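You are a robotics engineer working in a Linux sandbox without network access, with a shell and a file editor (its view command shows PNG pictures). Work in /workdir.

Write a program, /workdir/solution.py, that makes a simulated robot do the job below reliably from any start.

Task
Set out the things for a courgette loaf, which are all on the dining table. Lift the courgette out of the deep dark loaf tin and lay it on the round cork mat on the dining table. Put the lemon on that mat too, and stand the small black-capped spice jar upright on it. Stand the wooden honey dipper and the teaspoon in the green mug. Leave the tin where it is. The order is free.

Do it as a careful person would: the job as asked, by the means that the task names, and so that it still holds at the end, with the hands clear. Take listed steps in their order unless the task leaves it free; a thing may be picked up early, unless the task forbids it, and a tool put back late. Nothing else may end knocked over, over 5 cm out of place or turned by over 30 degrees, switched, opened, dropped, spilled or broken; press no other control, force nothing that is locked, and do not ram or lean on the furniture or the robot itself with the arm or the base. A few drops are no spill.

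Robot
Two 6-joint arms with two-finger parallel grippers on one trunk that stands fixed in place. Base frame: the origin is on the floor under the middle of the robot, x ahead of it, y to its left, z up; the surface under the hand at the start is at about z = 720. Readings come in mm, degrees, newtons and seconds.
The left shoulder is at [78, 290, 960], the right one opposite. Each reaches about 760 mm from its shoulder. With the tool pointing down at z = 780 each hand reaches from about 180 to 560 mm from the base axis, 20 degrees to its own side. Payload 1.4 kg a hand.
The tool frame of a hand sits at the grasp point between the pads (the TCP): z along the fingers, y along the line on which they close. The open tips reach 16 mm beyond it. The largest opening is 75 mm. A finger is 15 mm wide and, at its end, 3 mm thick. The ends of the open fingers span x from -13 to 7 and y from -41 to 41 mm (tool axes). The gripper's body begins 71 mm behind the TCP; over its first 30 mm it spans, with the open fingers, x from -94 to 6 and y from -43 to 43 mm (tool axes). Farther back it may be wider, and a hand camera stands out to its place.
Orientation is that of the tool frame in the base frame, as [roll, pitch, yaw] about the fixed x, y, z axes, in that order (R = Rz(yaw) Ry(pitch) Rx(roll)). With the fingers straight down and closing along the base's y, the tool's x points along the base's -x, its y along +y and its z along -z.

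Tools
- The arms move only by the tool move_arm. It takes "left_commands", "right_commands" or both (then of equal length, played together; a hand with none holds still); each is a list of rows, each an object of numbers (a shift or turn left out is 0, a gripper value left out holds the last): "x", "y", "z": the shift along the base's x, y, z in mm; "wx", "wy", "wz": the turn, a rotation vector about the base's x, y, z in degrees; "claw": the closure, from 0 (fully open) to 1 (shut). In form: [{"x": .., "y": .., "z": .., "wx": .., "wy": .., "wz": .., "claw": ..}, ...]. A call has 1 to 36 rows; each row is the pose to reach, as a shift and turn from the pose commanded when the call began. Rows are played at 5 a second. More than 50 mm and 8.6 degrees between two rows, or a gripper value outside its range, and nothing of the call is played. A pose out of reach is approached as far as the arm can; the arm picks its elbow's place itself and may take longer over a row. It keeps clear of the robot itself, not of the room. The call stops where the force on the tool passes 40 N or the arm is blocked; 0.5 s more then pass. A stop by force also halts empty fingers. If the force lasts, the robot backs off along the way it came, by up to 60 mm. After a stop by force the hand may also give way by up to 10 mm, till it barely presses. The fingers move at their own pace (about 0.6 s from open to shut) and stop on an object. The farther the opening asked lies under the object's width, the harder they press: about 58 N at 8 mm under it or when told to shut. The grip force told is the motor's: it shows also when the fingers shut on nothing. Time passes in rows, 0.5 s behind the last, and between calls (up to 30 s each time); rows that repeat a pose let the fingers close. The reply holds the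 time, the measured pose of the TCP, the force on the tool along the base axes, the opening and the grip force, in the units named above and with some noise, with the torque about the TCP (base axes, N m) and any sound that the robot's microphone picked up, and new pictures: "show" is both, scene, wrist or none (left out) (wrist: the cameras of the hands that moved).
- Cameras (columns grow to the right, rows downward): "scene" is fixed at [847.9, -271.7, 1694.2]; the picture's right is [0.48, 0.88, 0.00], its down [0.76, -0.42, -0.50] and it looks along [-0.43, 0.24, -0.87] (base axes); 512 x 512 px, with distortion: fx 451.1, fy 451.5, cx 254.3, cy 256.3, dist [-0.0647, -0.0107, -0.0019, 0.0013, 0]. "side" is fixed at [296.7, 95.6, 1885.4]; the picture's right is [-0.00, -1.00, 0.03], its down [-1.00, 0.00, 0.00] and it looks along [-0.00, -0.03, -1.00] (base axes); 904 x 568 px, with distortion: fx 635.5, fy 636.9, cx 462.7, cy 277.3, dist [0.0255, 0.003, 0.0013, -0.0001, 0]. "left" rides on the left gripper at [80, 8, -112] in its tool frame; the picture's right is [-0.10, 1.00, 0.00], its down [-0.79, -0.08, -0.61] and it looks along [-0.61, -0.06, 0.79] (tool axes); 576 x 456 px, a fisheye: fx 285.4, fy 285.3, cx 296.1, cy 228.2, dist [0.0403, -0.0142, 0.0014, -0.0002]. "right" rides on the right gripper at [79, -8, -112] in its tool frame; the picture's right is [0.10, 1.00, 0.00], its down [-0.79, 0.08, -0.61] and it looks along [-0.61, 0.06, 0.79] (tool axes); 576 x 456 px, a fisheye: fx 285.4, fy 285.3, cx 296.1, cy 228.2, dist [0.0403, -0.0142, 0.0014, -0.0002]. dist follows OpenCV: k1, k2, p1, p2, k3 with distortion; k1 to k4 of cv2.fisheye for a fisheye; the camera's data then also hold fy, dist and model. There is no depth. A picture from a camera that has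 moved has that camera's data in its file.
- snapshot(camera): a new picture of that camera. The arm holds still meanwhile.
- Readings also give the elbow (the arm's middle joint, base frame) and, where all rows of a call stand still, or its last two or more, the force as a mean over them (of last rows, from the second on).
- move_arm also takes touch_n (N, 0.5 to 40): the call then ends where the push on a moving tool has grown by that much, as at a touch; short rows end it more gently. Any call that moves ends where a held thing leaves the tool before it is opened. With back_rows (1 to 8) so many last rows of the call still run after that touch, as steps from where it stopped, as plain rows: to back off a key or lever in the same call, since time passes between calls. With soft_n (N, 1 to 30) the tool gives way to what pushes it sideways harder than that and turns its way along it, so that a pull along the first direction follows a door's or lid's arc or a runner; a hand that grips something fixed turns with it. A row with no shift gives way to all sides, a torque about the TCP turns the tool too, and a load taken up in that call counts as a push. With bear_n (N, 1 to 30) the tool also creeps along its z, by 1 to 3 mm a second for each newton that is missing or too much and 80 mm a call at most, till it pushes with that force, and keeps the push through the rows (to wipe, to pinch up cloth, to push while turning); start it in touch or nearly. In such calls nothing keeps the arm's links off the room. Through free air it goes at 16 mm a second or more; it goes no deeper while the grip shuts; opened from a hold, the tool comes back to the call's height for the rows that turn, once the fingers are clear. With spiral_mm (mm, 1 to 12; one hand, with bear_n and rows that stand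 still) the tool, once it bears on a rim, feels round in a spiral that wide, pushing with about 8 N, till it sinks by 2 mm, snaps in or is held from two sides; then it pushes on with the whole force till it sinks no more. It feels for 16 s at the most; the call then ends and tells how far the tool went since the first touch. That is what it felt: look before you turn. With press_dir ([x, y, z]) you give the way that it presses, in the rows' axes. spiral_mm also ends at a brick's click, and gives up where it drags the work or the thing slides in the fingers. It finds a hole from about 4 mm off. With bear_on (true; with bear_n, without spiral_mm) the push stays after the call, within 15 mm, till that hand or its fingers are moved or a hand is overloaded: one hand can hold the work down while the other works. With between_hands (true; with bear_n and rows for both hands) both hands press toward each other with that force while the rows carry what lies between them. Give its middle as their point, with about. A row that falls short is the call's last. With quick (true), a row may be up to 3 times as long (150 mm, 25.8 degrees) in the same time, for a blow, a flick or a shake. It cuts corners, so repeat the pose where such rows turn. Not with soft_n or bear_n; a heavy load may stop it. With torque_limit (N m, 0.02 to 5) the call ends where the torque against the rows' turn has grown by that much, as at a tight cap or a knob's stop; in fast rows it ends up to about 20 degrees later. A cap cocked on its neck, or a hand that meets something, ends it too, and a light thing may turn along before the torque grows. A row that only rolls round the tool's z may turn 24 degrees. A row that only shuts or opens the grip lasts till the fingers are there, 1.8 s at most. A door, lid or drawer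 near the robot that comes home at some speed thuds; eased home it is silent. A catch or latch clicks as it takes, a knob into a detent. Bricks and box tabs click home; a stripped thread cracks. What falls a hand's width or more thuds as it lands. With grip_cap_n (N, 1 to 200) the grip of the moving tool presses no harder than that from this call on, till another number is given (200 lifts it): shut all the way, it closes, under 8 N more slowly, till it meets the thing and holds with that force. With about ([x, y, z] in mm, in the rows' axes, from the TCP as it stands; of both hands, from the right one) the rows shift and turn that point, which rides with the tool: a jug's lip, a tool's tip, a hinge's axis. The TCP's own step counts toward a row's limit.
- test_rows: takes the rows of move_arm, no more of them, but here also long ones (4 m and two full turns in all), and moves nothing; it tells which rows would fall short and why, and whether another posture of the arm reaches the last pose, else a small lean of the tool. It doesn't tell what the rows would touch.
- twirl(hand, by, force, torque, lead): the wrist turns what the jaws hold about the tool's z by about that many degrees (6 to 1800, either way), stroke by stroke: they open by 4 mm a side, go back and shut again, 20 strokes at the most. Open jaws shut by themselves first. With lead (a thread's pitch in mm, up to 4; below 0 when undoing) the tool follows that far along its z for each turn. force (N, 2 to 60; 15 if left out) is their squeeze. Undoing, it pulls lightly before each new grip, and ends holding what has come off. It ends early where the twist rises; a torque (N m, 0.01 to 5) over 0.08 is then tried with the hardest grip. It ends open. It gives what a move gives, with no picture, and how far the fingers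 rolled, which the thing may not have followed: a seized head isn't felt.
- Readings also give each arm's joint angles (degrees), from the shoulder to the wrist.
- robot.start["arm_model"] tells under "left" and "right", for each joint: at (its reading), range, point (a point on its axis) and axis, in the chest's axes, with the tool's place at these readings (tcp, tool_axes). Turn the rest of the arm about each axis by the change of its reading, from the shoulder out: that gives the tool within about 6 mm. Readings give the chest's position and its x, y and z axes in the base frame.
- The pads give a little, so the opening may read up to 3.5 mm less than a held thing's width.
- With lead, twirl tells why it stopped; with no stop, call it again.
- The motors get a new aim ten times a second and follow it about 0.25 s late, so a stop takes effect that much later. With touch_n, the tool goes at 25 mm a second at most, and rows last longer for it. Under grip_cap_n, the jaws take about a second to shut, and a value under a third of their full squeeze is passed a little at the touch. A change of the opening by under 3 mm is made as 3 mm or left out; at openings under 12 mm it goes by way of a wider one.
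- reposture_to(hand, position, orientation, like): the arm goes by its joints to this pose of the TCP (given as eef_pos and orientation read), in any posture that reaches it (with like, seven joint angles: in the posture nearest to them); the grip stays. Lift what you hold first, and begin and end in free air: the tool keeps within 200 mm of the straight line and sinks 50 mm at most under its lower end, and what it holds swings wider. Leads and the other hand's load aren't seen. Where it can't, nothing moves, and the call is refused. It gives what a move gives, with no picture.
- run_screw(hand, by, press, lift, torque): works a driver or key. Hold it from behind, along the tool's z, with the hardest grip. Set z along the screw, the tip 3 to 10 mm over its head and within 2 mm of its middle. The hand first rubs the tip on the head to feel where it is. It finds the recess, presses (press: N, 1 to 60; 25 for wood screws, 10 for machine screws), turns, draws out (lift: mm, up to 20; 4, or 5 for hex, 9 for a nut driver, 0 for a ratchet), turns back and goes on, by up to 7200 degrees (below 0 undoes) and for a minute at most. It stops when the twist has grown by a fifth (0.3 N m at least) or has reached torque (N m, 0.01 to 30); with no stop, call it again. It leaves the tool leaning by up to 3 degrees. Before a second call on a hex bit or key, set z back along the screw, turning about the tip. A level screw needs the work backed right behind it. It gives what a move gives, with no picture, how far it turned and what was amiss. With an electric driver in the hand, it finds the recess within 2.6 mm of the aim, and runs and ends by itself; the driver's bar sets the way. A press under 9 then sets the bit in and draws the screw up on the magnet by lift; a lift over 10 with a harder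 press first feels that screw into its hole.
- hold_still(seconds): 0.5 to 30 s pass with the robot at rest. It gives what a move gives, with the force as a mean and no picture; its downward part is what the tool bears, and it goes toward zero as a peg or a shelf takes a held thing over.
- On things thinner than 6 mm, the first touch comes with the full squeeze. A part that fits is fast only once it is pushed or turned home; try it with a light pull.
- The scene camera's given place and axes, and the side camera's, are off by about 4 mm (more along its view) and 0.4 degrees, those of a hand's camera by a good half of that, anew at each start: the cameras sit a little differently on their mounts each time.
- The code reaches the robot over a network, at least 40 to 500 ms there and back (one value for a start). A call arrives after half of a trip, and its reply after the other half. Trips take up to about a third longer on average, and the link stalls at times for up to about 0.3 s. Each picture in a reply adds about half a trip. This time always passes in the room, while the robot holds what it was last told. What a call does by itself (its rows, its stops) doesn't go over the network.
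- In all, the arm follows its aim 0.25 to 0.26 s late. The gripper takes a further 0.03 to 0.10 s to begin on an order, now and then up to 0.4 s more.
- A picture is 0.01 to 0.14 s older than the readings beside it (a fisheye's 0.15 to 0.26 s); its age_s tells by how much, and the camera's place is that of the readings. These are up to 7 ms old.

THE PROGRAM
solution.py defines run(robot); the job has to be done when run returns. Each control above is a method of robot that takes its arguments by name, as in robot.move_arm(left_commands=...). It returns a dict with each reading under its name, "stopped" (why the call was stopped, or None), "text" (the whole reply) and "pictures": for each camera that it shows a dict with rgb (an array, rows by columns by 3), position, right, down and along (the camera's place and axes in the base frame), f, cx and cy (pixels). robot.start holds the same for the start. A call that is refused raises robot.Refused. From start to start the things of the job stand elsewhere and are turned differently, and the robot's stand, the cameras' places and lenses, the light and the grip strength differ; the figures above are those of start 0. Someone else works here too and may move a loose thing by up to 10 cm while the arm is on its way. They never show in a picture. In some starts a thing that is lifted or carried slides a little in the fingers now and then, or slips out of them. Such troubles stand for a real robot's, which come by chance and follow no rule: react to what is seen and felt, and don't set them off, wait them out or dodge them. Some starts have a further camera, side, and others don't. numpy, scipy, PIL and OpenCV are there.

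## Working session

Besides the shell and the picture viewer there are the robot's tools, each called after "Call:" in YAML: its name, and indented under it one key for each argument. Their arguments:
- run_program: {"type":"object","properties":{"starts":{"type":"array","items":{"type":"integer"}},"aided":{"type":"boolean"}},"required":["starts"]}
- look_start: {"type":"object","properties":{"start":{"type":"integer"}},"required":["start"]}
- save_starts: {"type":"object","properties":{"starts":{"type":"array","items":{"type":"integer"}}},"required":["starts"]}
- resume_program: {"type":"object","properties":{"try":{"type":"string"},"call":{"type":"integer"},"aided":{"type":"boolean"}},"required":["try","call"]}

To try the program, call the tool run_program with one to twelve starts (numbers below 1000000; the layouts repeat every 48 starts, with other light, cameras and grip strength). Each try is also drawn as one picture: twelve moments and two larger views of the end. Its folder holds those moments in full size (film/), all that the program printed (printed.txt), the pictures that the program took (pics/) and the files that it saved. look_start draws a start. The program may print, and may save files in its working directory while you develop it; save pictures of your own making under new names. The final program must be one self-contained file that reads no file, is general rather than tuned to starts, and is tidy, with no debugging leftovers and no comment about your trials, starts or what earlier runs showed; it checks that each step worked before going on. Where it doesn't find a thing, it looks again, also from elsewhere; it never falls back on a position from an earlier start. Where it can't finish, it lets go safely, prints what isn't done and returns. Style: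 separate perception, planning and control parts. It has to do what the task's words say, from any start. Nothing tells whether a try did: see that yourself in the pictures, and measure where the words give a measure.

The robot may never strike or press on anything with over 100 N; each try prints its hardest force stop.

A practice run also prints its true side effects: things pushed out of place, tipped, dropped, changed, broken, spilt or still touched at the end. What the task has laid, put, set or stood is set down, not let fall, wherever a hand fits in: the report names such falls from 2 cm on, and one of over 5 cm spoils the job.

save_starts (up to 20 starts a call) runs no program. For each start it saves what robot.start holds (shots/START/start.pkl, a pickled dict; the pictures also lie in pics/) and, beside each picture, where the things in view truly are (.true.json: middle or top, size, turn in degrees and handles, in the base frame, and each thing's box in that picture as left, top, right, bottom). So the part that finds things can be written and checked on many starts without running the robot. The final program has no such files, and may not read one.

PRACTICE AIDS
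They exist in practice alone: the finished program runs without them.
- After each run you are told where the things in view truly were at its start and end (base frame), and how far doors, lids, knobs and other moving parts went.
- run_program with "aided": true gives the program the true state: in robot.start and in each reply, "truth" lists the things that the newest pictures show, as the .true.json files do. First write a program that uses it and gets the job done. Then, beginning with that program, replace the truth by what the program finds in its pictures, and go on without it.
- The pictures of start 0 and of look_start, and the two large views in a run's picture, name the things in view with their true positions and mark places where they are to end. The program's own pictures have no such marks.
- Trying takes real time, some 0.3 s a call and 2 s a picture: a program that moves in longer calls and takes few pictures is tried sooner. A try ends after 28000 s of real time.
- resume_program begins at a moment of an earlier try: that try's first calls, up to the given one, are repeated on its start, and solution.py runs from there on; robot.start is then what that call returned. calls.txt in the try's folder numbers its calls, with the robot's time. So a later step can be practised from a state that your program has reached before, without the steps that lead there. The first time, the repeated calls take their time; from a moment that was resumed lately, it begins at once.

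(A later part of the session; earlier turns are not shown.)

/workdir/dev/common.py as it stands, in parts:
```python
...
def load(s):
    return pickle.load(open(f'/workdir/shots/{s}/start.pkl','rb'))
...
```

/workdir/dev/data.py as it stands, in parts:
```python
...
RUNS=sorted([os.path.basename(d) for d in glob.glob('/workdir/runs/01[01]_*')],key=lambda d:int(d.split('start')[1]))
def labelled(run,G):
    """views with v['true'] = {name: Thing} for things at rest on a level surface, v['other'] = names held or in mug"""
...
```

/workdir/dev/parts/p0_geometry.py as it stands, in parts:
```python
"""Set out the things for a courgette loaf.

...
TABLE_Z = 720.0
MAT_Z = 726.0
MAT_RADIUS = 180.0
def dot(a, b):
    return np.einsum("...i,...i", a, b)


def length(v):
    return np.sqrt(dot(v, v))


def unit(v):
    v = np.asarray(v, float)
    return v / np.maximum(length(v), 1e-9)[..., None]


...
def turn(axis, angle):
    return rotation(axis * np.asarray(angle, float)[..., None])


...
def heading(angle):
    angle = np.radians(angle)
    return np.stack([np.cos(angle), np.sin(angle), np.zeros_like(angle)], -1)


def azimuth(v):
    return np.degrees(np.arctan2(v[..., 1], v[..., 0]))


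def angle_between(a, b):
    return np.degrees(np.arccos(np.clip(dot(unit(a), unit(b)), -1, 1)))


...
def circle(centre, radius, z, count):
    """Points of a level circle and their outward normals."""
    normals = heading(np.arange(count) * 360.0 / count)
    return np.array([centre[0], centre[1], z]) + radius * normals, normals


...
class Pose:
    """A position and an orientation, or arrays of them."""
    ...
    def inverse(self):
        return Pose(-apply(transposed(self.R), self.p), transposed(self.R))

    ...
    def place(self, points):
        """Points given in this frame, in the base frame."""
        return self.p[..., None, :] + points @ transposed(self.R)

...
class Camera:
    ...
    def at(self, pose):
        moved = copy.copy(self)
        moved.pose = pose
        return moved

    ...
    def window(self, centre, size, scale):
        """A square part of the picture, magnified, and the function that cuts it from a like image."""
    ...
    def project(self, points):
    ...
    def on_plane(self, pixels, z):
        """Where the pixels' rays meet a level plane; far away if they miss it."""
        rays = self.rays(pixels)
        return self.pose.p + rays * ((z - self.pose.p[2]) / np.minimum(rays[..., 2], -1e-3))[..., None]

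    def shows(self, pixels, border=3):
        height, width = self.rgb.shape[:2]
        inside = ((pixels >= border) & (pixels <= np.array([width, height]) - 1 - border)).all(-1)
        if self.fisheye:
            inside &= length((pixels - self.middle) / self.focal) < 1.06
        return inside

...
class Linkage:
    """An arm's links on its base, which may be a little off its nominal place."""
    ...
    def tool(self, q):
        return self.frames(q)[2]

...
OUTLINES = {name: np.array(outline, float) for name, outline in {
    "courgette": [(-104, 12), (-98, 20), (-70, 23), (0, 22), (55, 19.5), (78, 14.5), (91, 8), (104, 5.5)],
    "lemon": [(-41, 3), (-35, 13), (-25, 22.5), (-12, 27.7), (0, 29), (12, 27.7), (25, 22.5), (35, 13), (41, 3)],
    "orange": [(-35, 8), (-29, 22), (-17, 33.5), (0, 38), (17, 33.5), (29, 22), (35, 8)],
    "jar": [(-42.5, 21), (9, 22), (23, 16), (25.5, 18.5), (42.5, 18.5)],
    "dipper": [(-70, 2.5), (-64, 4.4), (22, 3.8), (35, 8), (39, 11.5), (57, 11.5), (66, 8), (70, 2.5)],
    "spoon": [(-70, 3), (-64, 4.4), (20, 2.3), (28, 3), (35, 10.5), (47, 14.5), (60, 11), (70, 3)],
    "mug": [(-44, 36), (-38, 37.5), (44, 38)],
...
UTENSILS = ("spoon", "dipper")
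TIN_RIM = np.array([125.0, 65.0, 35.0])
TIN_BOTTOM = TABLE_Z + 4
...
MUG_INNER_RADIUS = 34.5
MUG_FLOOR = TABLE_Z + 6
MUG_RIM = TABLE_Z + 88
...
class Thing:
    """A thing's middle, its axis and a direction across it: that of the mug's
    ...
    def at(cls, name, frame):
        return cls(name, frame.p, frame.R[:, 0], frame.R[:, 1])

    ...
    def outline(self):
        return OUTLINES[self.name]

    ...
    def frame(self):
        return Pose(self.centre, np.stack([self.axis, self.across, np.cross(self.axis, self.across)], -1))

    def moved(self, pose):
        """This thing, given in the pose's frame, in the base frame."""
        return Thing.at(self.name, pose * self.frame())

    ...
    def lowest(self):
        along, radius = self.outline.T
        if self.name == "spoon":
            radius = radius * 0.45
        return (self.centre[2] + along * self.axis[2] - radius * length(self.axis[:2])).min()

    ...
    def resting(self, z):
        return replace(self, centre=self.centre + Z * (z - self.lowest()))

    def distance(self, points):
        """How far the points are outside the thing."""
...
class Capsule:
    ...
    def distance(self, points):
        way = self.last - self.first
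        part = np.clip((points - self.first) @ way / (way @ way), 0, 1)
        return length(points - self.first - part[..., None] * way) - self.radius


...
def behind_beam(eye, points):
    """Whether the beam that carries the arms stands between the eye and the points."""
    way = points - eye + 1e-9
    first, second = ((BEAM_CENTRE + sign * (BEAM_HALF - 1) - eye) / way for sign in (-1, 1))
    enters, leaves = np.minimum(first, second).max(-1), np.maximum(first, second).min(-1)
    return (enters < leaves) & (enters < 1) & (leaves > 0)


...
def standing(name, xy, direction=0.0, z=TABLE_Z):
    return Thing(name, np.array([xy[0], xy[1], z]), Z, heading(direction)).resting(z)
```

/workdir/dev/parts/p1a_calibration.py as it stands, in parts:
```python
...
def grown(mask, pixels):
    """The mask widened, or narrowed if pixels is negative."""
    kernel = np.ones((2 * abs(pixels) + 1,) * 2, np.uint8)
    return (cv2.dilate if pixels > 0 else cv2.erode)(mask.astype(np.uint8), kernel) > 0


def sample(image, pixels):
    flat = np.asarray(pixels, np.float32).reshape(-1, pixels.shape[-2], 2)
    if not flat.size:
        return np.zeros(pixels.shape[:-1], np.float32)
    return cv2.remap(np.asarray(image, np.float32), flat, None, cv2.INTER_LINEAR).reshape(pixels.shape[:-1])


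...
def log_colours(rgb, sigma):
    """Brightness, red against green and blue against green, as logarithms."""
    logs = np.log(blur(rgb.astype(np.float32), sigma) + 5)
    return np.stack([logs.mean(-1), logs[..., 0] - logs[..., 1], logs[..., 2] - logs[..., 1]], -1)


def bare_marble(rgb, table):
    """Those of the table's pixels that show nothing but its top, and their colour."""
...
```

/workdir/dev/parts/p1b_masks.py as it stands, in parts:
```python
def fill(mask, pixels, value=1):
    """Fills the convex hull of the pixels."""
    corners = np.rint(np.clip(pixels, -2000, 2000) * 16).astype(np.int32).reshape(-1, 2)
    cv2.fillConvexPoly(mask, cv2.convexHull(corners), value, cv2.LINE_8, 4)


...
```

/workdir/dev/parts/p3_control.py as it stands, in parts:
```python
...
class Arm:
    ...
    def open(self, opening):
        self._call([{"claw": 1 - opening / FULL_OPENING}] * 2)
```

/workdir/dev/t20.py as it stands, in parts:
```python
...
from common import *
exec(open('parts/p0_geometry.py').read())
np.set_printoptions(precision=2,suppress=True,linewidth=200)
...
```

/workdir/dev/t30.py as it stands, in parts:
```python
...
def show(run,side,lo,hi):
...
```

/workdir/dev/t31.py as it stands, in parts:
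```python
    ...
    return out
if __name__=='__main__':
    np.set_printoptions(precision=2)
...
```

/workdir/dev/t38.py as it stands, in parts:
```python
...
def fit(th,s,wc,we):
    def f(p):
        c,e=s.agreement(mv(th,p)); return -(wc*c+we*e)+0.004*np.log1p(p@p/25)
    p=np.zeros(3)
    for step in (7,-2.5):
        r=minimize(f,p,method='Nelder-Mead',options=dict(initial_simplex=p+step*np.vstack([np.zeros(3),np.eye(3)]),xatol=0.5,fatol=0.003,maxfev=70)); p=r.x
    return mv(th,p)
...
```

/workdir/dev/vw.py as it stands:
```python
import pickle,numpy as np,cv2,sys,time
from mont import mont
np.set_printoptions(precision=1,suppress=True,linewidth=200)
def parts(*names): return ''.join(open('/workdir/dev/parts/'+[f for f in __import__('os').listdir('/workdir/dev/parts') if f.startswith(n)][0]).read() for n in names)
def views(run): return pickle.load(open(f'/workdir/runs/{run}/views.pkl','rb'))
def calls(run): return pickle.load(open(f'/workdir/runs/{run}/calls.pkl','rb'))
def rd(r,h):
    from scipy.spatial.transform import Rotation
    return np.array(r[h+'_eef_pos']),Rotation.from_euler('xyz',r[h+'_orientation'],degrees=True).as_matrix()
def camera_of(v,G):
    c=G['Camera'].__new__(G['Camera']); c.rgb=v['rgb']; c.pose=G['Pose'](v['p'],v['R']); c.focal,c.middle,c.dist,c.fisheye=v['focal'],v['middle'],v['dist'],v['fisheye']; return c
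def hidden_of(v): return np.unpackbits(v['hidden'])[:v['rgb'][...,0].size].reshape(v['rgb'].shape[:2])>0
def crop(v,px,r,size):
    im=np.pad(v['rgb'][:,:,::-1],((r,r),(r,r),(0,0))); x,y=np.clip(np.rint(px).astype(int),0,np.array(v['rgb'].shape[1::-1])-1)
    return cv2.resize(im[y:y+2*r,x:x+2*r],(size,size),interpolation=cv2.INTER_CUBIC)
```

```bash
cd /workdir/dev; python3 - <<'E'
import re
p='parts/p0_geometry.py'; s=open(p).read()
s=s.replace('''"lemon": [(-41, 3), (-35, 13), (-25, 22.5), (-12, 27.7), (0, 29), (12, 27.7), (25, 22.5), (35, 13), (41, 3)],''',
'''"lemon": [(-39, 5), (-31, 17), (-22, 23.8), (-11, 27.6), (0, 28.8), (11, 27.6), (22, 23.8), (31, 17), (39, 5)],''')
s=s.replace('''[(-104, 12), (-98, 20), (-70, 23), (0, 22), (55, 19.5), (78, 14.5), (91, 8), (104, 5.5)]''','''[(-104, 11), (-98, 19.5), (-70, 23.5), (0, 21.5), (55, 19.5), (78, 15.5), (91, 9.5), (104, 5)]''')
s=s.replace('''"dipper": [(-70, 2.5), (-64, 4.4), (22, 3.8), (35, 8), (39, 11.5), (57, 11.5), (66, 8), (70, 2.5)],''','''"dipper": [(-70, 2), (-64, 4.2), (22, 3.6), (35, 8), (39, 11), (57, 11.5), (66, 5.5), (70, 2)],''')
s=s.replace('''(28, 3), (35, 10.5), (47, 14.5), (60, 11), (70, 3)],''','''(27, 5), (35, 12), (47, 14.8), (60, 12), (70, 4)],''')
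open(p,'w').write(s)
E
cat > parts/p1c_things.py <<'E'


# ----------------------------------------------------------------------------
# Perception: the things
# ----------------------------------------------------------------------------

# What a part of a thing shows: its telling colour, the tin's rim, something else, or its hollow.
COLOURED, RIM, PLAIN, HOLLOW = 1, 2, 3, 4
PART_LEVELS = np.array([0, 1, 1, 0.6, 2] + [0] * 251, np.float32)

# The hue and the chroma of the coloured things against the marble's white,
# each as a range with soft ends.
TINTS = {"courgette": ((-45, -32, -8, 0), (0.22, 0.38, 2, 3)),
         "lemon": ((-4, 0, 11, 14), (0.35, 0.7, 4, 5)),
         "orange": ((11, 14, 55, 62), (0.42, 0.6, 3, 4)),
         "mug": ((-70, -55, -27, -18), (0.05, 0.12, 0.33, 0.45)),
         "dipper": ((22, 28, 41, 46), (0.1, 0.2, 0.58, 0.7))}

# The things in the order of looking, with the weights of colour and of edges
# under which a good match scores about one.
WEIGHTS = {"tin": (0.4, 2.2), "mug": (0.8, 0.8), "orange": (0.75, 0.75), "lemon": (0.75, 0.75),
           "courgette": (0.75, 0.75), "jar": (0.8, 1.2), "dipper": (0.75, 0.75), "spoon": (1.3, 1.5)}
FOUND, STILL_THERE = 0.62, 0.42


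def _pieces(name):
    """A thing as convex pieces (what each shows, its corners) in the order of painting.
    They are a millimetre too thin, since painting adds their outline."""
    ring = heading(np.arange(16) * 22.5)[:, [2, 0, 1]]

    def turned(part, outline):
        rings = [along * X + (radius - 1) * ring for along, radius in outline]
        if name == "spoon":
            rings = [r * [1, 1, 0.3] + np.interp(r[0, 0], [-70, -48, 20, 47], [-4, -5, 6, -1]) * Z for r in rings]
        return [(part, np.vstack(pair)) for pair in zip(rings, rings[1:])]

    def boxed(part, *levels):
        sections = [[(cut * x, side * width * y, z) for x, y, z in levels for side in (-1, 1)]
                    for cut, width in zip([-1, -0.92, -0.3, 0.3, 0.92, 1], [0.88, 1, 1, 1, 1, 0.88])]
        return [(part, np.vstack(pair)) for pair in zip(sections, sections[1:])]

    if name == "tin":
        return (boxed(COLOURED, (106, 45, -35), (117, 56.5, 35)) + boxed(RIM, (122.5, 58.5, 28), (122.5, 58.5, 35))
                + boxed(HOLLOW, (115, 54.5, 35)))
    if name == "jar":
        return turned(PLAIN, [(-39.5, 19), (10, 19)]) + turned(COLOURED, [(24.5, 18.5), (41.5, 18.5)])
    if name == "mug":
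        knots = np.array([(30, 36, 0), (28, 62, 0), (14, 71, 0), (-10, 69, 0), (-22, 60, 0), (-24, 36, 0)])
        knobs = knots[:, None] + 4.5 * np.vstack([np.eye(3), -np.eye(3)])
        return ([(COLOURED, np.vstack(pair)) for pair in zip(knobs, knobs[1:])]
                + turned(COLOURED, [(-44, 34.5), (44, 38.5)]) + turned(HOLLOW, [(44, 36.5), (44, 36.5)]))
    return turned(COLOURED, OUTLINES[name])


PIECES = {name: _pieces(name) for name in WEIGHTS}
CORNERS = {name: np.vstack([points for _, points in pieces]) for name, pieces in PIECES.items()}


def paint(thing, project, shape):
    """A picture of what the thing's parts show."""
    image, pixels = np.zeros(shape[:2], np.uint8), project(thing.frame().place(CORNERS[thing.name]))
    for part, points in PIECES[thing.name]:
        fill(image, pixels[:len(points)], part)
        pixels = pixels[len(points):]
    return image


def ramp(values, zero, one):
    return np.clip((values - zero) / (one - zero), 0, 1)


def disc(diameter):
    return cv2.getStructuringElement(cv2.MORPH_ELLIPSE, (2 * max(round(diameter / 2), 1) + 1,) * 2)


def evidence(name, colours, pixels_per_mm):
    """How much each pixel looks like the thing, from 0 to 1."""
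    light, red, blue = cv2.split(colours.astype(np.float32))
    hue, chroma = np.degrees(np.arctan2(red, -blue)), np.hypot(red, blue)
    if name in TINTS:
        return np.prod([ramp(values, *ends[:2]) * ramp(values, *ends[:1:-1])
                        for values, ends in zip((hue, chroma), TINTS[name])], 0)
    if name == "tin":
        return ramp(light, -0.35, -0.85)
    if name == "jar":
        return ramp(light, -0.7, -1.4) * ramp(chroma, 0.35, 0.2)
    streaks = cv2.morphologyEx(light, cv2.MORPH_BLACKHAT, disc(16 * pixels_per_mm))
    return ramp(streaks, 0.06, 0.22) * ramp(chroma, 0.3, 0.2)


def doubled_slopes(image):
    """The squared slopes of an image as vectors at twice their angle, and the length of these."""
    x, y = cv2.Sobel(image, -1, 1, 0, scale=0.125), cv2.Sobel(image, -1, 0, 1, scale=0.125)
    return x * x - y * y, 2 * x * y, x * x + y * y


class View:
    """A camera's picture, with masks of what is free of the robot and of what lies behind it."""

    def __init__(self, name, camera, hidden, calibration):
        self.name, self.camera, self.hidden = name, camera, hidden
        points = camera.on_plane(camera.pixels(), TABLE_Z)
        from_mat = length(points[..., :2] - calibration.part("mat"))
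        self.free = camera.shows(camera.pixels()) & ~hidden & ~grown(behind_beam(camera.pose.p, points), 2)
        self.table = self.free & (calibration.edge_room(points[..., :2]) > 3)
        self.marble = self.table & (from_mat > MAT_RADIUS + 12)
        self.mat_rim = grown(np.abs(from_mat - MAT_RADIUS + 2) < 10, 1)
        self.white = None

    def parts(self, thing):
        """The thing as this camera would see it."""
        way = thing.centre - self.camera.pose.p
        if way @ self.camera.pose.R[:, 2] < 0:
            return np.zeros(self.free.shape, np.uint8)
        return paint(thing, self.camera.project, self.free.shape)

    def sharpness(self, point):
        """Pixels for each millimetre at a point."""
        return self.camera.focal[0] / length(point - self.camera.pose.p)


class Sight:
    """What a view tells about a thing near the place where it is supposed to be."""

    SIZE = 140

    def __init__(self, view, thing, known):
        pixels = view.camera.project(thing.frame().place(CORNERS[thing.name]))
        sharpness = view.sharpness(thing.centre)
        scale = min(self.SIZE / (np.ptp(pixels, axis=0).max() + 50 * sharpness), 2.0)
        self.camera, cut = view.camera.window((pixels.min(0) + pixels.max(0)) / 2, self.SIZE, scale)
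        self.known = cut(known).astype(np.float32)
        self.halo = disc(14 * scale * sharpness)
        self.weight = min(sharpness, 1.2)
        colours = log_colours(self.camera.rgb, 0.8) - view.white.astype(np.float32)
        self.likeness = (evidence(thing.name, colours, scale * sharpness) - 0.35) * self.known
        cosine, sine, square = (part @ np.float32([1, 2, 1]) for part in doubled_slopes(colours))
        firmness = self.known / (cv2.dilate(square, disc(7)) + (0.025 / max(scale, 1)) ** 2)
        self.edges = cosine * firmness, sine * firmness

    def _regions(self, thing):
        parts = paint(thing, self.camera.project, self.known.shape)
        return parts, (parts == COLOURED) | (parts == HOLLOW) & (thing.name == "tin")

    def share(self, thing):
        """How much of the thing is in view."""
        parts, inside = self._regions(thing)
        return min(self.known[region].sum() / (region.sum() + 1) for region in (inside, parts > 0))

    def agreement(self, thing):
        """How well the thing's colours and edges match the picture; at best about its share in view."""
        parts, inside = self._regions(thing)
        colour = self.likeness[inside].sum() / (inside.sum() + 1)
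        if thing.name != "tin":
            around = (cv2.dilate(inside.view(np.uint8), self.halo) > 0) & ~inside & (parts != PLAIN)
            colour -= self.likeness[around].sum() / (around.sum() + 1)
        cosine, sine, square = doubled_slopes(cv2.GaussianBlur(cv2.LUT(parts, PART_LEVELS), (3, 3), 0))
        edges = (np.vdot(cosine, self.edges[0]) + np.vdot(sine, self.edges[1])) / (square.sum() + 1e-6)
        return np.dot(WEIGHTS[thing.name], (colour, edges))


@dataclass
class Match:
    """A thing fitted to sights: how well it agrees with them, and how much of it they show."""
    thing: Thing
    sights: list
    quality: float
    shares: np.ndarray

    @property
    def merit(self):
        return self.quality * min(self.shares.sum(), 1.0) ** 0.5


def fit(sights, variant, steps=(7.0, -2.5), stiffness=0.004):
    """The best match among the variants of a thing, which three lengths describe."""
    weights = np.array([sight.weight for sight in sights])

    def agreement(thing):
        return weights @ [sight.agreement(thing) for sight in sights]

    def cost(change):
        return stiffness * np.log1p(change @ change / 25) - agreement(variant(change)) / weights.sum()

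    change = np.zeros(3)
    for step in steps:
        simplex = change + step * np.vstack([np.zeros(3), np.eye(3)])
        change = minimize(cost, change, method="Nelder-Mead",
                          options={"initial_simplex": simplex, "xatol": 0.6, "fatol": 0.004, "maxfev": 60}).x
    thing = variant(change)
    shares = np.array([sight.share(thing) for sight in sights])
    return Match(thing, sights, agreement(thing) / (weights @ shares + 0.02), shares)


def slid(thing, change):
    """The thing shifted on its support, and turned so that its ends go a given way."""
    swing = turn(Z, np.degrees(1.5 * change[2] / thing.size))
    return Thing(thing.name, thing.centre + [change[0], change[1], 0], swing @ thing.axis, swing @ thing.across)


def leaning(name, mug, foot, towards):
    """A utensil whose head stands at a place on the mug's floor while its handle lies on the rim."""
    foot = np.append(foot * min(1, 25 / (length(foot) + 1e-9)), MUG_FLOOR + 2)
    axis = unit(foot - (MUG_INNER_RADIUS - 4) * heading(towards) - MUG_RIM * Z)
    centre = mug.centre * [1, 1, 0] + foot - OUTLINES[name][-1, 0] * axis
    return Thing(name, centre, axis, unit(np.cross(Z, axis)))


def guesses(name, views, known, table):
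    """Poses at rest in which the thing's shape fits the views best, as seen from above."""
    cell, reach = 2.5, 56
    x, y = np.meshgrid(*[np.arange(middle - table[2], min(middle + table[2], 1000), cell) for middle in table[:2]])
    found = []
    for rest in {"jar": (standing, lying), "mug": (standing,), "orange": (standing,)}.get(name, (lying,)):
        model = rest(name, (0, 0), 0.0)
        points = np.stack([x, y, np.full_like(x, model.centre[2] + 36 * (name == "jar") * model.axis[2])], -1)
        seen, likely = np.zeros((2,) + x.shape, np.float32)
        for view, mask in zip(views, known):
            pixels = view.camera.project(points).astype(np.float32)
            steepness = unit(view.camera.pose.p - points)[..., 2]
            weight = (sample(mask, pixels) > 0.99) * ramp(steepness, 0.25, 0.6) * np.minimum(view.sharpness(points), 1)
            colours = cv2.remap(log_colours(view.camera.rgb, 0.8), pixels, None, cv2.INTER_LINEAR,
                                borderMode=cv2.BORDER_REPLICATE)
            seen += weight
            likely += weight * evidence(name, colours - view.white, 1 / cell)
        is_round = model.upright and name != "mug"
        for direction in np.arange(0.0, 360, 360 if is_round else 15):
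            parts = paint(rest(name, (0, 0), direction), lambda p: p[:, :2] / cell + reach, (2 * reach + 1,) * 2)
            inside = (parts > 0) & (parts != PLAIN)
            if (likely > 0.3 * seen).sum() < 0.15 * inside.sum():
                break
            around = grown(inside, 4) & ~grown(parts > 0, 1)
            response = 0
            for sign, region in ((1, inside), (-1, around)):
                sums = [cv2.filter2D(image, -1, region / region.sum(), borderType=cv2.BORDER_CONSTANT)
                        for image in (likely, seen)]
                response = response + sign * sums[0] / (sums[1] + 0.15)
            for _ in range(3):
                row, column = np.unravel_index(response.argmax(), response.shape)
                found.append((response[row, column], rest(name, (x[row, column], y[row, column]), direction)))
                cv2.circle(response, (int(column), int(row)), 20, 0.0, -1)
    kept, least = [], max([0.12] + [0.5 * response for response, _ in found])
    for response, thing in sorted(found, key=lambda guess: -guess[0]):
        alike = [other for other in kept if length(other.centre - thing.centre) < 18 + 0.15 * thing.size
                 and angle_between(other.across, thing.across) < 40]
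        if response > least and not alike:
            kept.append(thing)
    return kept[:12]


class Scene:
    """Where the things are. Those that were not seen where they should be are doubted."""

    def __init__(self, calibration):
        self.calibration = calibration
        self.things = {}
        self.covariances = {}
        self.doubted = set(WEIGHTS)
        self.held = None
        self.looks = 0
        self.whites = {}

    def edge_room(self, xy):
        return self.calibration.edge_room(xy)

    def in_tin(self, thing):
        tin = self.things.get("tin")
        return (tin is not None and thing.name != "tin"
                and (np.abs((thing.centre - tin.centre) @ tin.frame().R)[:2] < TIN_RIM[:2] - 10).all())

    def in_mug(self, thing):
        return thing.name in UTENSILS and thing.axis[2] < -0.5 and thing.lowest() < MUG_RIM - 20

    def support(self, thing):
        if self.in_tin(thing):
            return TIN_BOTTOM
        return MAT_Z if length((thing.centre - self.things["mat"].centre)[:2]) < MAT_RADIUS else TABLE_Z

    def settled(self, thing):
        return thing if thing.name == "tin" else thing.resting(self.support(thing))

    def is_done(self, name):
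        thing = self.things.get(name)
        if name in self.doubted or thing is None:
            return False
        if name in UTENSILS:
            return self.in_mug(thing)
        inside = MAT_RADIUS - length(thing.ends()[:, :2] - self.things["mat"].centre[:2]).max()
        return inside > 10 and (name != "jar" or thing.upright)

    def take(self, name):
        self.held = name
        del self.things[name]

    def release(self, thing):
        """Notes where a thing should come to rest after it was let go."""
        if self.in_mug(thing):
            mug = self.things["mug"]
            thing = leaning(thing.name, mug, (thing.ends()[1] - mug.centre)[:2], azimuth(-thing.axis))
        else:
            rest = standing if thing.axis[2] > 0.85 and thing.name == "jar" else lying
            thing = self.settled(rest(thing.name, thing.centre, azimuth(thing.axis)))
        self.things[thing.name], self.covariances[thing.name] = thing, 12.0 ** 2 * np.eye(3)
        self.held = None

    def lose(self):
        """Notes that the held thing has left the hand."""
        self.doubted.add(self.held)
        self.held = None

    def update(self, views, load=None):
        """Follows the things in new views, and searches these for things that aren't where they were."""
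        self.looks += 1
        self.things["mat"] = standing("mat", self.calibration.part("mat"))
        for view in views:
            covered = sum(view.parts(thing) for thing in [*self.things.values(), load] if thing and thing.name != "mat")
            marble = view.marble & (covered == 0)
            if marble.sum() > 6000 or view.name not in self.whites:
                self.whites[view.name] = bare_marble(view.camera.rgb, marble)[1]
            view.white = self.whites[view.name]
        for name in WEIGHTS:
            if name != self.held:
                self._update(name, views, load)

    def _update(self, name, views, load):
        before = self.things.get(name)
        match = before and self._match(before, views, load)
        if match and match.quality > (FOUND if name in self.doubted else STILL_THERE) and match.shares.max() > 0.4:
            if match.quality > FOUND:
                self._accept(match)
            return
        if match and match.quality < STILL_THERE and match.shares.max() > 0.65:
            self.doubted.add(name)
        if name in self.doubted or name == "mug":
            known = [self._known(view, name, load) for view in views]
            things = [self.settled(thing) for thing in guesses(name, views, known, self.calibration.part("table"))]
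            matches = [self._match(thing, views, load, steps=(9.0,)) for thing in things]
            best = max(filter(None, matches), key=lambda match: match.merit, default=None)
            best = best and self._match(self.settled(best.thing), views, load)
            if best and best.merit > FOUND:
                self.covariances.pop(name, None)
                self._accept(best)

    def _known(self, view, name, load, thing=None):
        """The pixels that tell about a thing: those where nothing else stands before it or looks like it."""
        known = view.free if thing and name in ("courgette", "lemon", "orange", "jar") else view.table
        if name in ("jar", "spoon", "tin"):
            known = known & ~view.mat_rim
        for other in [*self.things.values(), load]:
            if not other or other.name in (name, "mat") or other.name in self.doubted:
                continue
            nearer = thing and view.sharpness(other.centre) > view.sharpness(thing.centre)
            holds = thing and (other.name == "tin" and self.in_tin(thing) or other.name == "mug" and self.in_mug(thing))
            if other is load or nearer and name != "tin" or holds or name in ("spoon", "jar") and (
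                    not thing or name == "spoon" or other.name == "tin"):
                parts = view.parts(other)
                margin = (7 if other is load else 3) * view.sharpness(other.centre)
                known = known & ~grown((parts > 0) & ((parts != HOLLOW) | (not holds)), int(min(margin, 12)) + 1)
        return known

    def _match(self, thing, views, load, **options):
        """The best match near a pose, or None if no view shows enough of the thing."""
        views = [view for view in views if (view.parts(thing) > 0)[view.free].sum() > 20
                 and length(thing.centre - view.camera.pose.p) > 1.6 * thing.size * (thing.name == "tin")]
        sights = [Sight(view, thing, self._known(view, thing.name, load, thing)) for view in views]
        sights = sorted([s for s in sights if s.share(thing) > 0.25], key=lambda s: -s.weight * s.share(thing))[:4]
        if not sights:
            return None
        if not self.in_mug(thing):
            return fit(sights, lambda change: slid(thing, change), **options)
        mug = self.things["mug"]
        poses = [(foot * heading(towards + aside)[:2], towards) for towards in np.arange(0.0, 360, 15)
                 for foot, aside in ((0, 0), (-22, -35), (-22, 0), (-22, 35))]
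        foot, towards = max(poses, key=lambda pose: sum(
            sight.weight * sight.agreement(leaning(thing.name, mug, *pose)) for sight in sights))
        return fit(sights, lambda change: leaning(thing.name, mug, foot + change[:2], towards + change[2]))

    def _accept(self, match):
        """Blends a match with what was known. A slanting view tells little about the distance."""
        thing, name = match.thing, match.thing.name
        information = 1e-3 * np.eye(3)
        for sight, share in zip(match.sights, match.shares):
            ray = thing.centre - sight.camera.pose.p
            aside, steepness = unit(np.cross(Z, ray + 1e-6 * X)), unit(ray)[2]
            ahead = np.cross(aside, Z)
            weights = np.outer(aside, aside) + steepness ** 4 * np.outer(ahead, ahead) + steepness ** 2 * np.outer(Z, Z)
            information += weights * share ** 4 / (1.5 ** 2 + (0.005 * length(ray)) ** 2)
        before, covariance = self.things.get(name), np.linalg.inv(information)
        if name in self.covariances and name not in self.doubted and not self.in_mug(thing):
            swing = (azimuth(thing.across) - azimuth(before.across) + 180) % 360 - 180
            change = np.append((thing.centre - before.centre)[:2], np.radians(swing) * thing.size / 1.5)
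            prior = self.covariances[name] + 1.5 ** 2 * np.eye(3)
            if change @ np.linalg.solve(prior + covariance, change) < 5 ** 2:
                gain = prior @ np.linalg.inv(prior + covariance)
                thing, covariance = slid(before, gain @ change), prior - gain @ prior
        if name == "mug" and before:
            for other in filter(self.in_mug, list(self.things.values())):
                self.things[other.name] = replace(other, centre=other.centre + thing.centre - before.centre)
        self.things[name], self.covariances[name] = thing if self.in_mug(thing) else self.settled(thing), covariance
        self.doubted.discard(name)

    def fit_load(self, load, tool, views):
        """How a thing (given in the tool's frame) truly sits between the fingers."""
        def variant(change):
            swing = turn(Y, np.degrees(change[2] / load.size))
            return Thing.at(load.name, Pose(np.array([change[0], 0, change[1]]), swing) * load.frame()).moved(tool)

        sights = [Sight(view, load.moved(tool), view.free) for view in views]
        match = fit(sights, variant, steps=(5.0, -2.5), stiffness=0.02)
        return match.thing.moved(tool.inverse()) if match.quality > FOUND else load
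E
cat > t42.py <<'E'
# replay logged views through Scene
from data import *
exec(parts('p0','p1a','p1b','p1c_th'))
cv2.setNumThreads(1)
class Cal:
    v=None
    def part(s,k): return s.v[k]
    def edge_room(s,xy): return s.v['table'][2]-length(xy-s.v['table'][:2])
def err(th,t):
    o=th.centre-t.centre
    if th.name=='lemon': o=o-3.5*t.axis
    yaw=(azimuth(th.across)-azimuth(t.across)+180)%360-180
    if th.name in('lemon','tin'): yaw=(yaw+90)%180-90
    if th.name=='orange' or th.name=='jar' and t.upright: yaw=0 if th.upright else 99
    return np.array([o@t.axis,o@t.across,yaw]) if not t.upright else np.array([o[0],o[1],yaw])
def replay(run,upto=999):
    V=labelled(run,globals()); cal=Cal(); sc=Scene(cal); groups=[]; out=[]
    ns=next(i for i,v in enumerate(V) if i>0 and v['name']=='right' and v['arms']['right']['q'] is not None and v['p'][2]<960)
    groups=[list(range(ns))]
    for i in range(ns,len(V)):
        if groups[-1][0]>0 and V[i]['look']==V[groups[-1][0]]['look']: groups[-1].append(i)
        else: groups.append([i])
    last=None
    for g in groups:
        if g[0]>upto: break
        v=cal.v=V[g[-1]]; load=None
        for s,a in v['arms'].items():
            if a['load']: load=Thing(**a['load']).moved(Linkage(s,a['base']).tool(a['q']))
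        if load and sc.held!=load.name:
            sc.things.setdefault(load.name,load); sc.take(load.name)
        if not load and sc.held:
            if sc.held in v['things']: sc.release(Thing(**v['things'][sc.held]))
            else: sc.lose()
        views=[]
        for i in g: cal.v=V[i]; views.append(View(V[i]['name'],V[i]['cam'],V[i]['hid'],cal))
        t0=time.time(); sc.update(views,load); dt=time.time()-t0
        E={n:err(sc.things[n],t) for n,t in v['true'].items() if n in sc.things and n!='mat'}
        nxt=V[g[-1]+1]['held'] if g[-1]+1<len(V) else []
        out.append(dict(run=run,g=g,E=E,doubted=set(sc.doubted),dt=dt,things=dict(sc.things),grasp=nxt[0] if nxt and not load else None,held=sc.held,other=v['other']))
    return out
if __name__=='__main__':
    out=[]
    for run in RUNS[int(sys.argv[1])::2]: out+=replay(run,int(sys.argv[2]))
    for o in out: o['things']={n:vars(t) for n,t in o['things'].items()}
    pickle.dump(out,open(f'rep{sys.argv[1]}.pkl','wb'))
E
cat > t43.py <<'E'
import pickle,numpy as np
np.set_printoptions(precision=1,suppress=True,linewidth=200)
O=sum((pickle.load(open(f'rep{k}.pkl','rb')) for k in (0,1)),[])
N=('tin','mug','orange','lemon','courgette','jar','dipper','spoon')
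for title,sel in (('survey',lambda o,n:o['g'][0]==0),('grasp',lambda o,n:o['grasp']==n),('all',lambda o,n:True)):
    for n in N:
        A=np.array([o['E'][n] for o in O if n in o['E'] and sel(o,n) and n not in o['doubted']])
        if len(A): print(title,n.ljust(9),len(A),'mean',A.mean(0),'p50',np.median(abs(A),0),'p95',np.percentile(abs(A),95,axis=0),'max',abs(A).max(0))
prev={}
for o in O:
    bad={n:'?' for n in o['doubted']}; bad.update({n:e for n,e in o['E'].items() if n not in bad and (np.hypot(*e[:2])>(9 if n!='orange' else 25) or abs(e[2])>{'lemon':25,'mug':20}.get(n,8))})
    new={n:e for n,e in bad.items() if (o['run'],n) not in prev}; prev={(o['run'],n) for n in bad}
    if new: print(o['run'],o['g'],new)
print('time survey',np.mean([o['dt'] for o in O if o['g'][0]==0]),'look',np.mean([o['dt'] for o in O if o['g'][0]>0] or [0]))
E
export OMP_NUM_THREADS=1; time (python3 t42.py 0 0 & python3 t42.py 1 0; wait); python3 t43.py
```

```text
survey tin       20 mean [ 1.  -1.1 -0.3] p50 [1.1 0.5 0.2] p95 [2.9 3.4 1.2] max [ 5.4 15.4  5.3]
survey mug       20 mean [ -0.2  -1.3 -11.7] p50 [1.1 2.1 0.5] p95 [ 2.1  3.6 62.6] max [  2.2   4.4 144.5]
survey orange    20 mean [-0.5 -0.5  0. ] p50 [0.8 0.7 0. ] p95 [2.1 1.5 0. ] max [3.  1.6 0. ]
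survey lemon     20 mean [ 0.  -0.1 -1.4] p50 [1.5 1.4 2.6] p95 [2.9 2.5 6.4] max [3.1 2.6 9. ]
survey courgette 20 mean [ 1.3  1.3 -0.4] p50 [1.4 1.2 0.4] p95 [2.7 2.  0.8] max [4.9 2.5 1. ]
survey jar       20 mean [-3.5 -1.1  5. ] p50 [1.  0.8 0. ] p95 [4.8 2.3 5. ] max [58.3  8.1 99. ]
survey dipper    20 mean [-2.6  0.4  9.3] p50 [2.  1.1 0.4] p95 [ 7.1  3.5 10.2] max [ 55.    6.6 179.2]
survey spoon     20 mean [-0.7  1.5  9.9] p50 [1.4 0.6 0.6] p95 [ 53.2  57.7 173.8] max [ 57.7  90.1 179. ]
all tin       20 mean [ 1.  -1.1 -0.3] p50 [1.1 0.5 0.2] p95 [2.9 3.4 1.2] max [ 5.4 15.4  5.3]
all mug       20 mean [ -0.2  -1.3 -11.7] p50 [1.1 2.1 0.5] p95 [ 2.1  3.6 62.6] max [  2.2   4.4 144.5]
all orange    20 mean [-0.5 -0.5  0. ] p50 [0.8 0.7 0. ] p95 [2.1 1.5 0. ] max [3.  1.6 0. ]
all lemon     20 mean [ 0.  -0.1 -1.4] p50 [1.5 1.4 2.6] p95 [2.9 2.5 6.4] max [3.1 2.6 9. ]
all courgette 20 mean [ 1.3  1.3 -0.4] p50 [1.4 1.2 0.4] p95 [2.7 2.  0.8] max [4.9 2.5 1. ]
all jar       20 mean [-3.5 -1.1  5. ] p50 [1.  0.8 0. ] p95 [4.8 2.3 5. ] max [58.3  8.1 99. ]
all dipper    20 mean [-2.6  0.4  9.3] p50 [2.  1.1 0.4] p95 [ 7.1  3.5 10.2] max [ 55.    6.6 179.2]
all spoon     20 mean [-0.7  1.5  9.9] p50 [1.4 0.6 0.6] p95 [ 53.2  57.7 173.8] max [ 57.7  90.1 179. ]
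010_start1 [0, 1, 2, 3, 4] {'mug': array([  1. ,   0.1, -58.3])}
010_start5 [0, 1, 2, 3, 4] {'jar': array([-58.3,  -8.1,  99. ])}
010_start8 [0, 1, 2, 3, 4] {'tin': array([  0.6, -15.4,  -5.3])}
010_start11 [0, 1, 2, 3, 4] {'spoon': array([  49. ,  -56. , -147.7])}
011_start15 [0, 1, 2, 3, 4, 5, 6] {'mug': array([   1.1,   -0.8, -144.5]), 'spoon': array([-57.7,   2.4, 173.6])}
011_start17 [0, 1, 2, 3, 4, 5, 6] {'mug': array([-1.2, -2. , 24.5])}
011_start19 [0, 1, 2, 3, 4, 5, 6] {'dipper': array([-55. ,  -1.7, 179.2])}
011_start21 [0, 1, 2, 3, 4, 5, 6] {'spoon': array([48.9, 90.1, -7.5])}
010_start9 [0, 1, 2, 3, 4] {'mug': array([ -1.9,   2.1, -55.6])}
010_start12 [0, 1, 2, 3, 4] {'spoon': array([-53. ,  -0.2, 179. ])}
time survey 11.01458008289337 look 0.0
real	1m57.121s
user	3m45.834s
sys	0m2.292s
```

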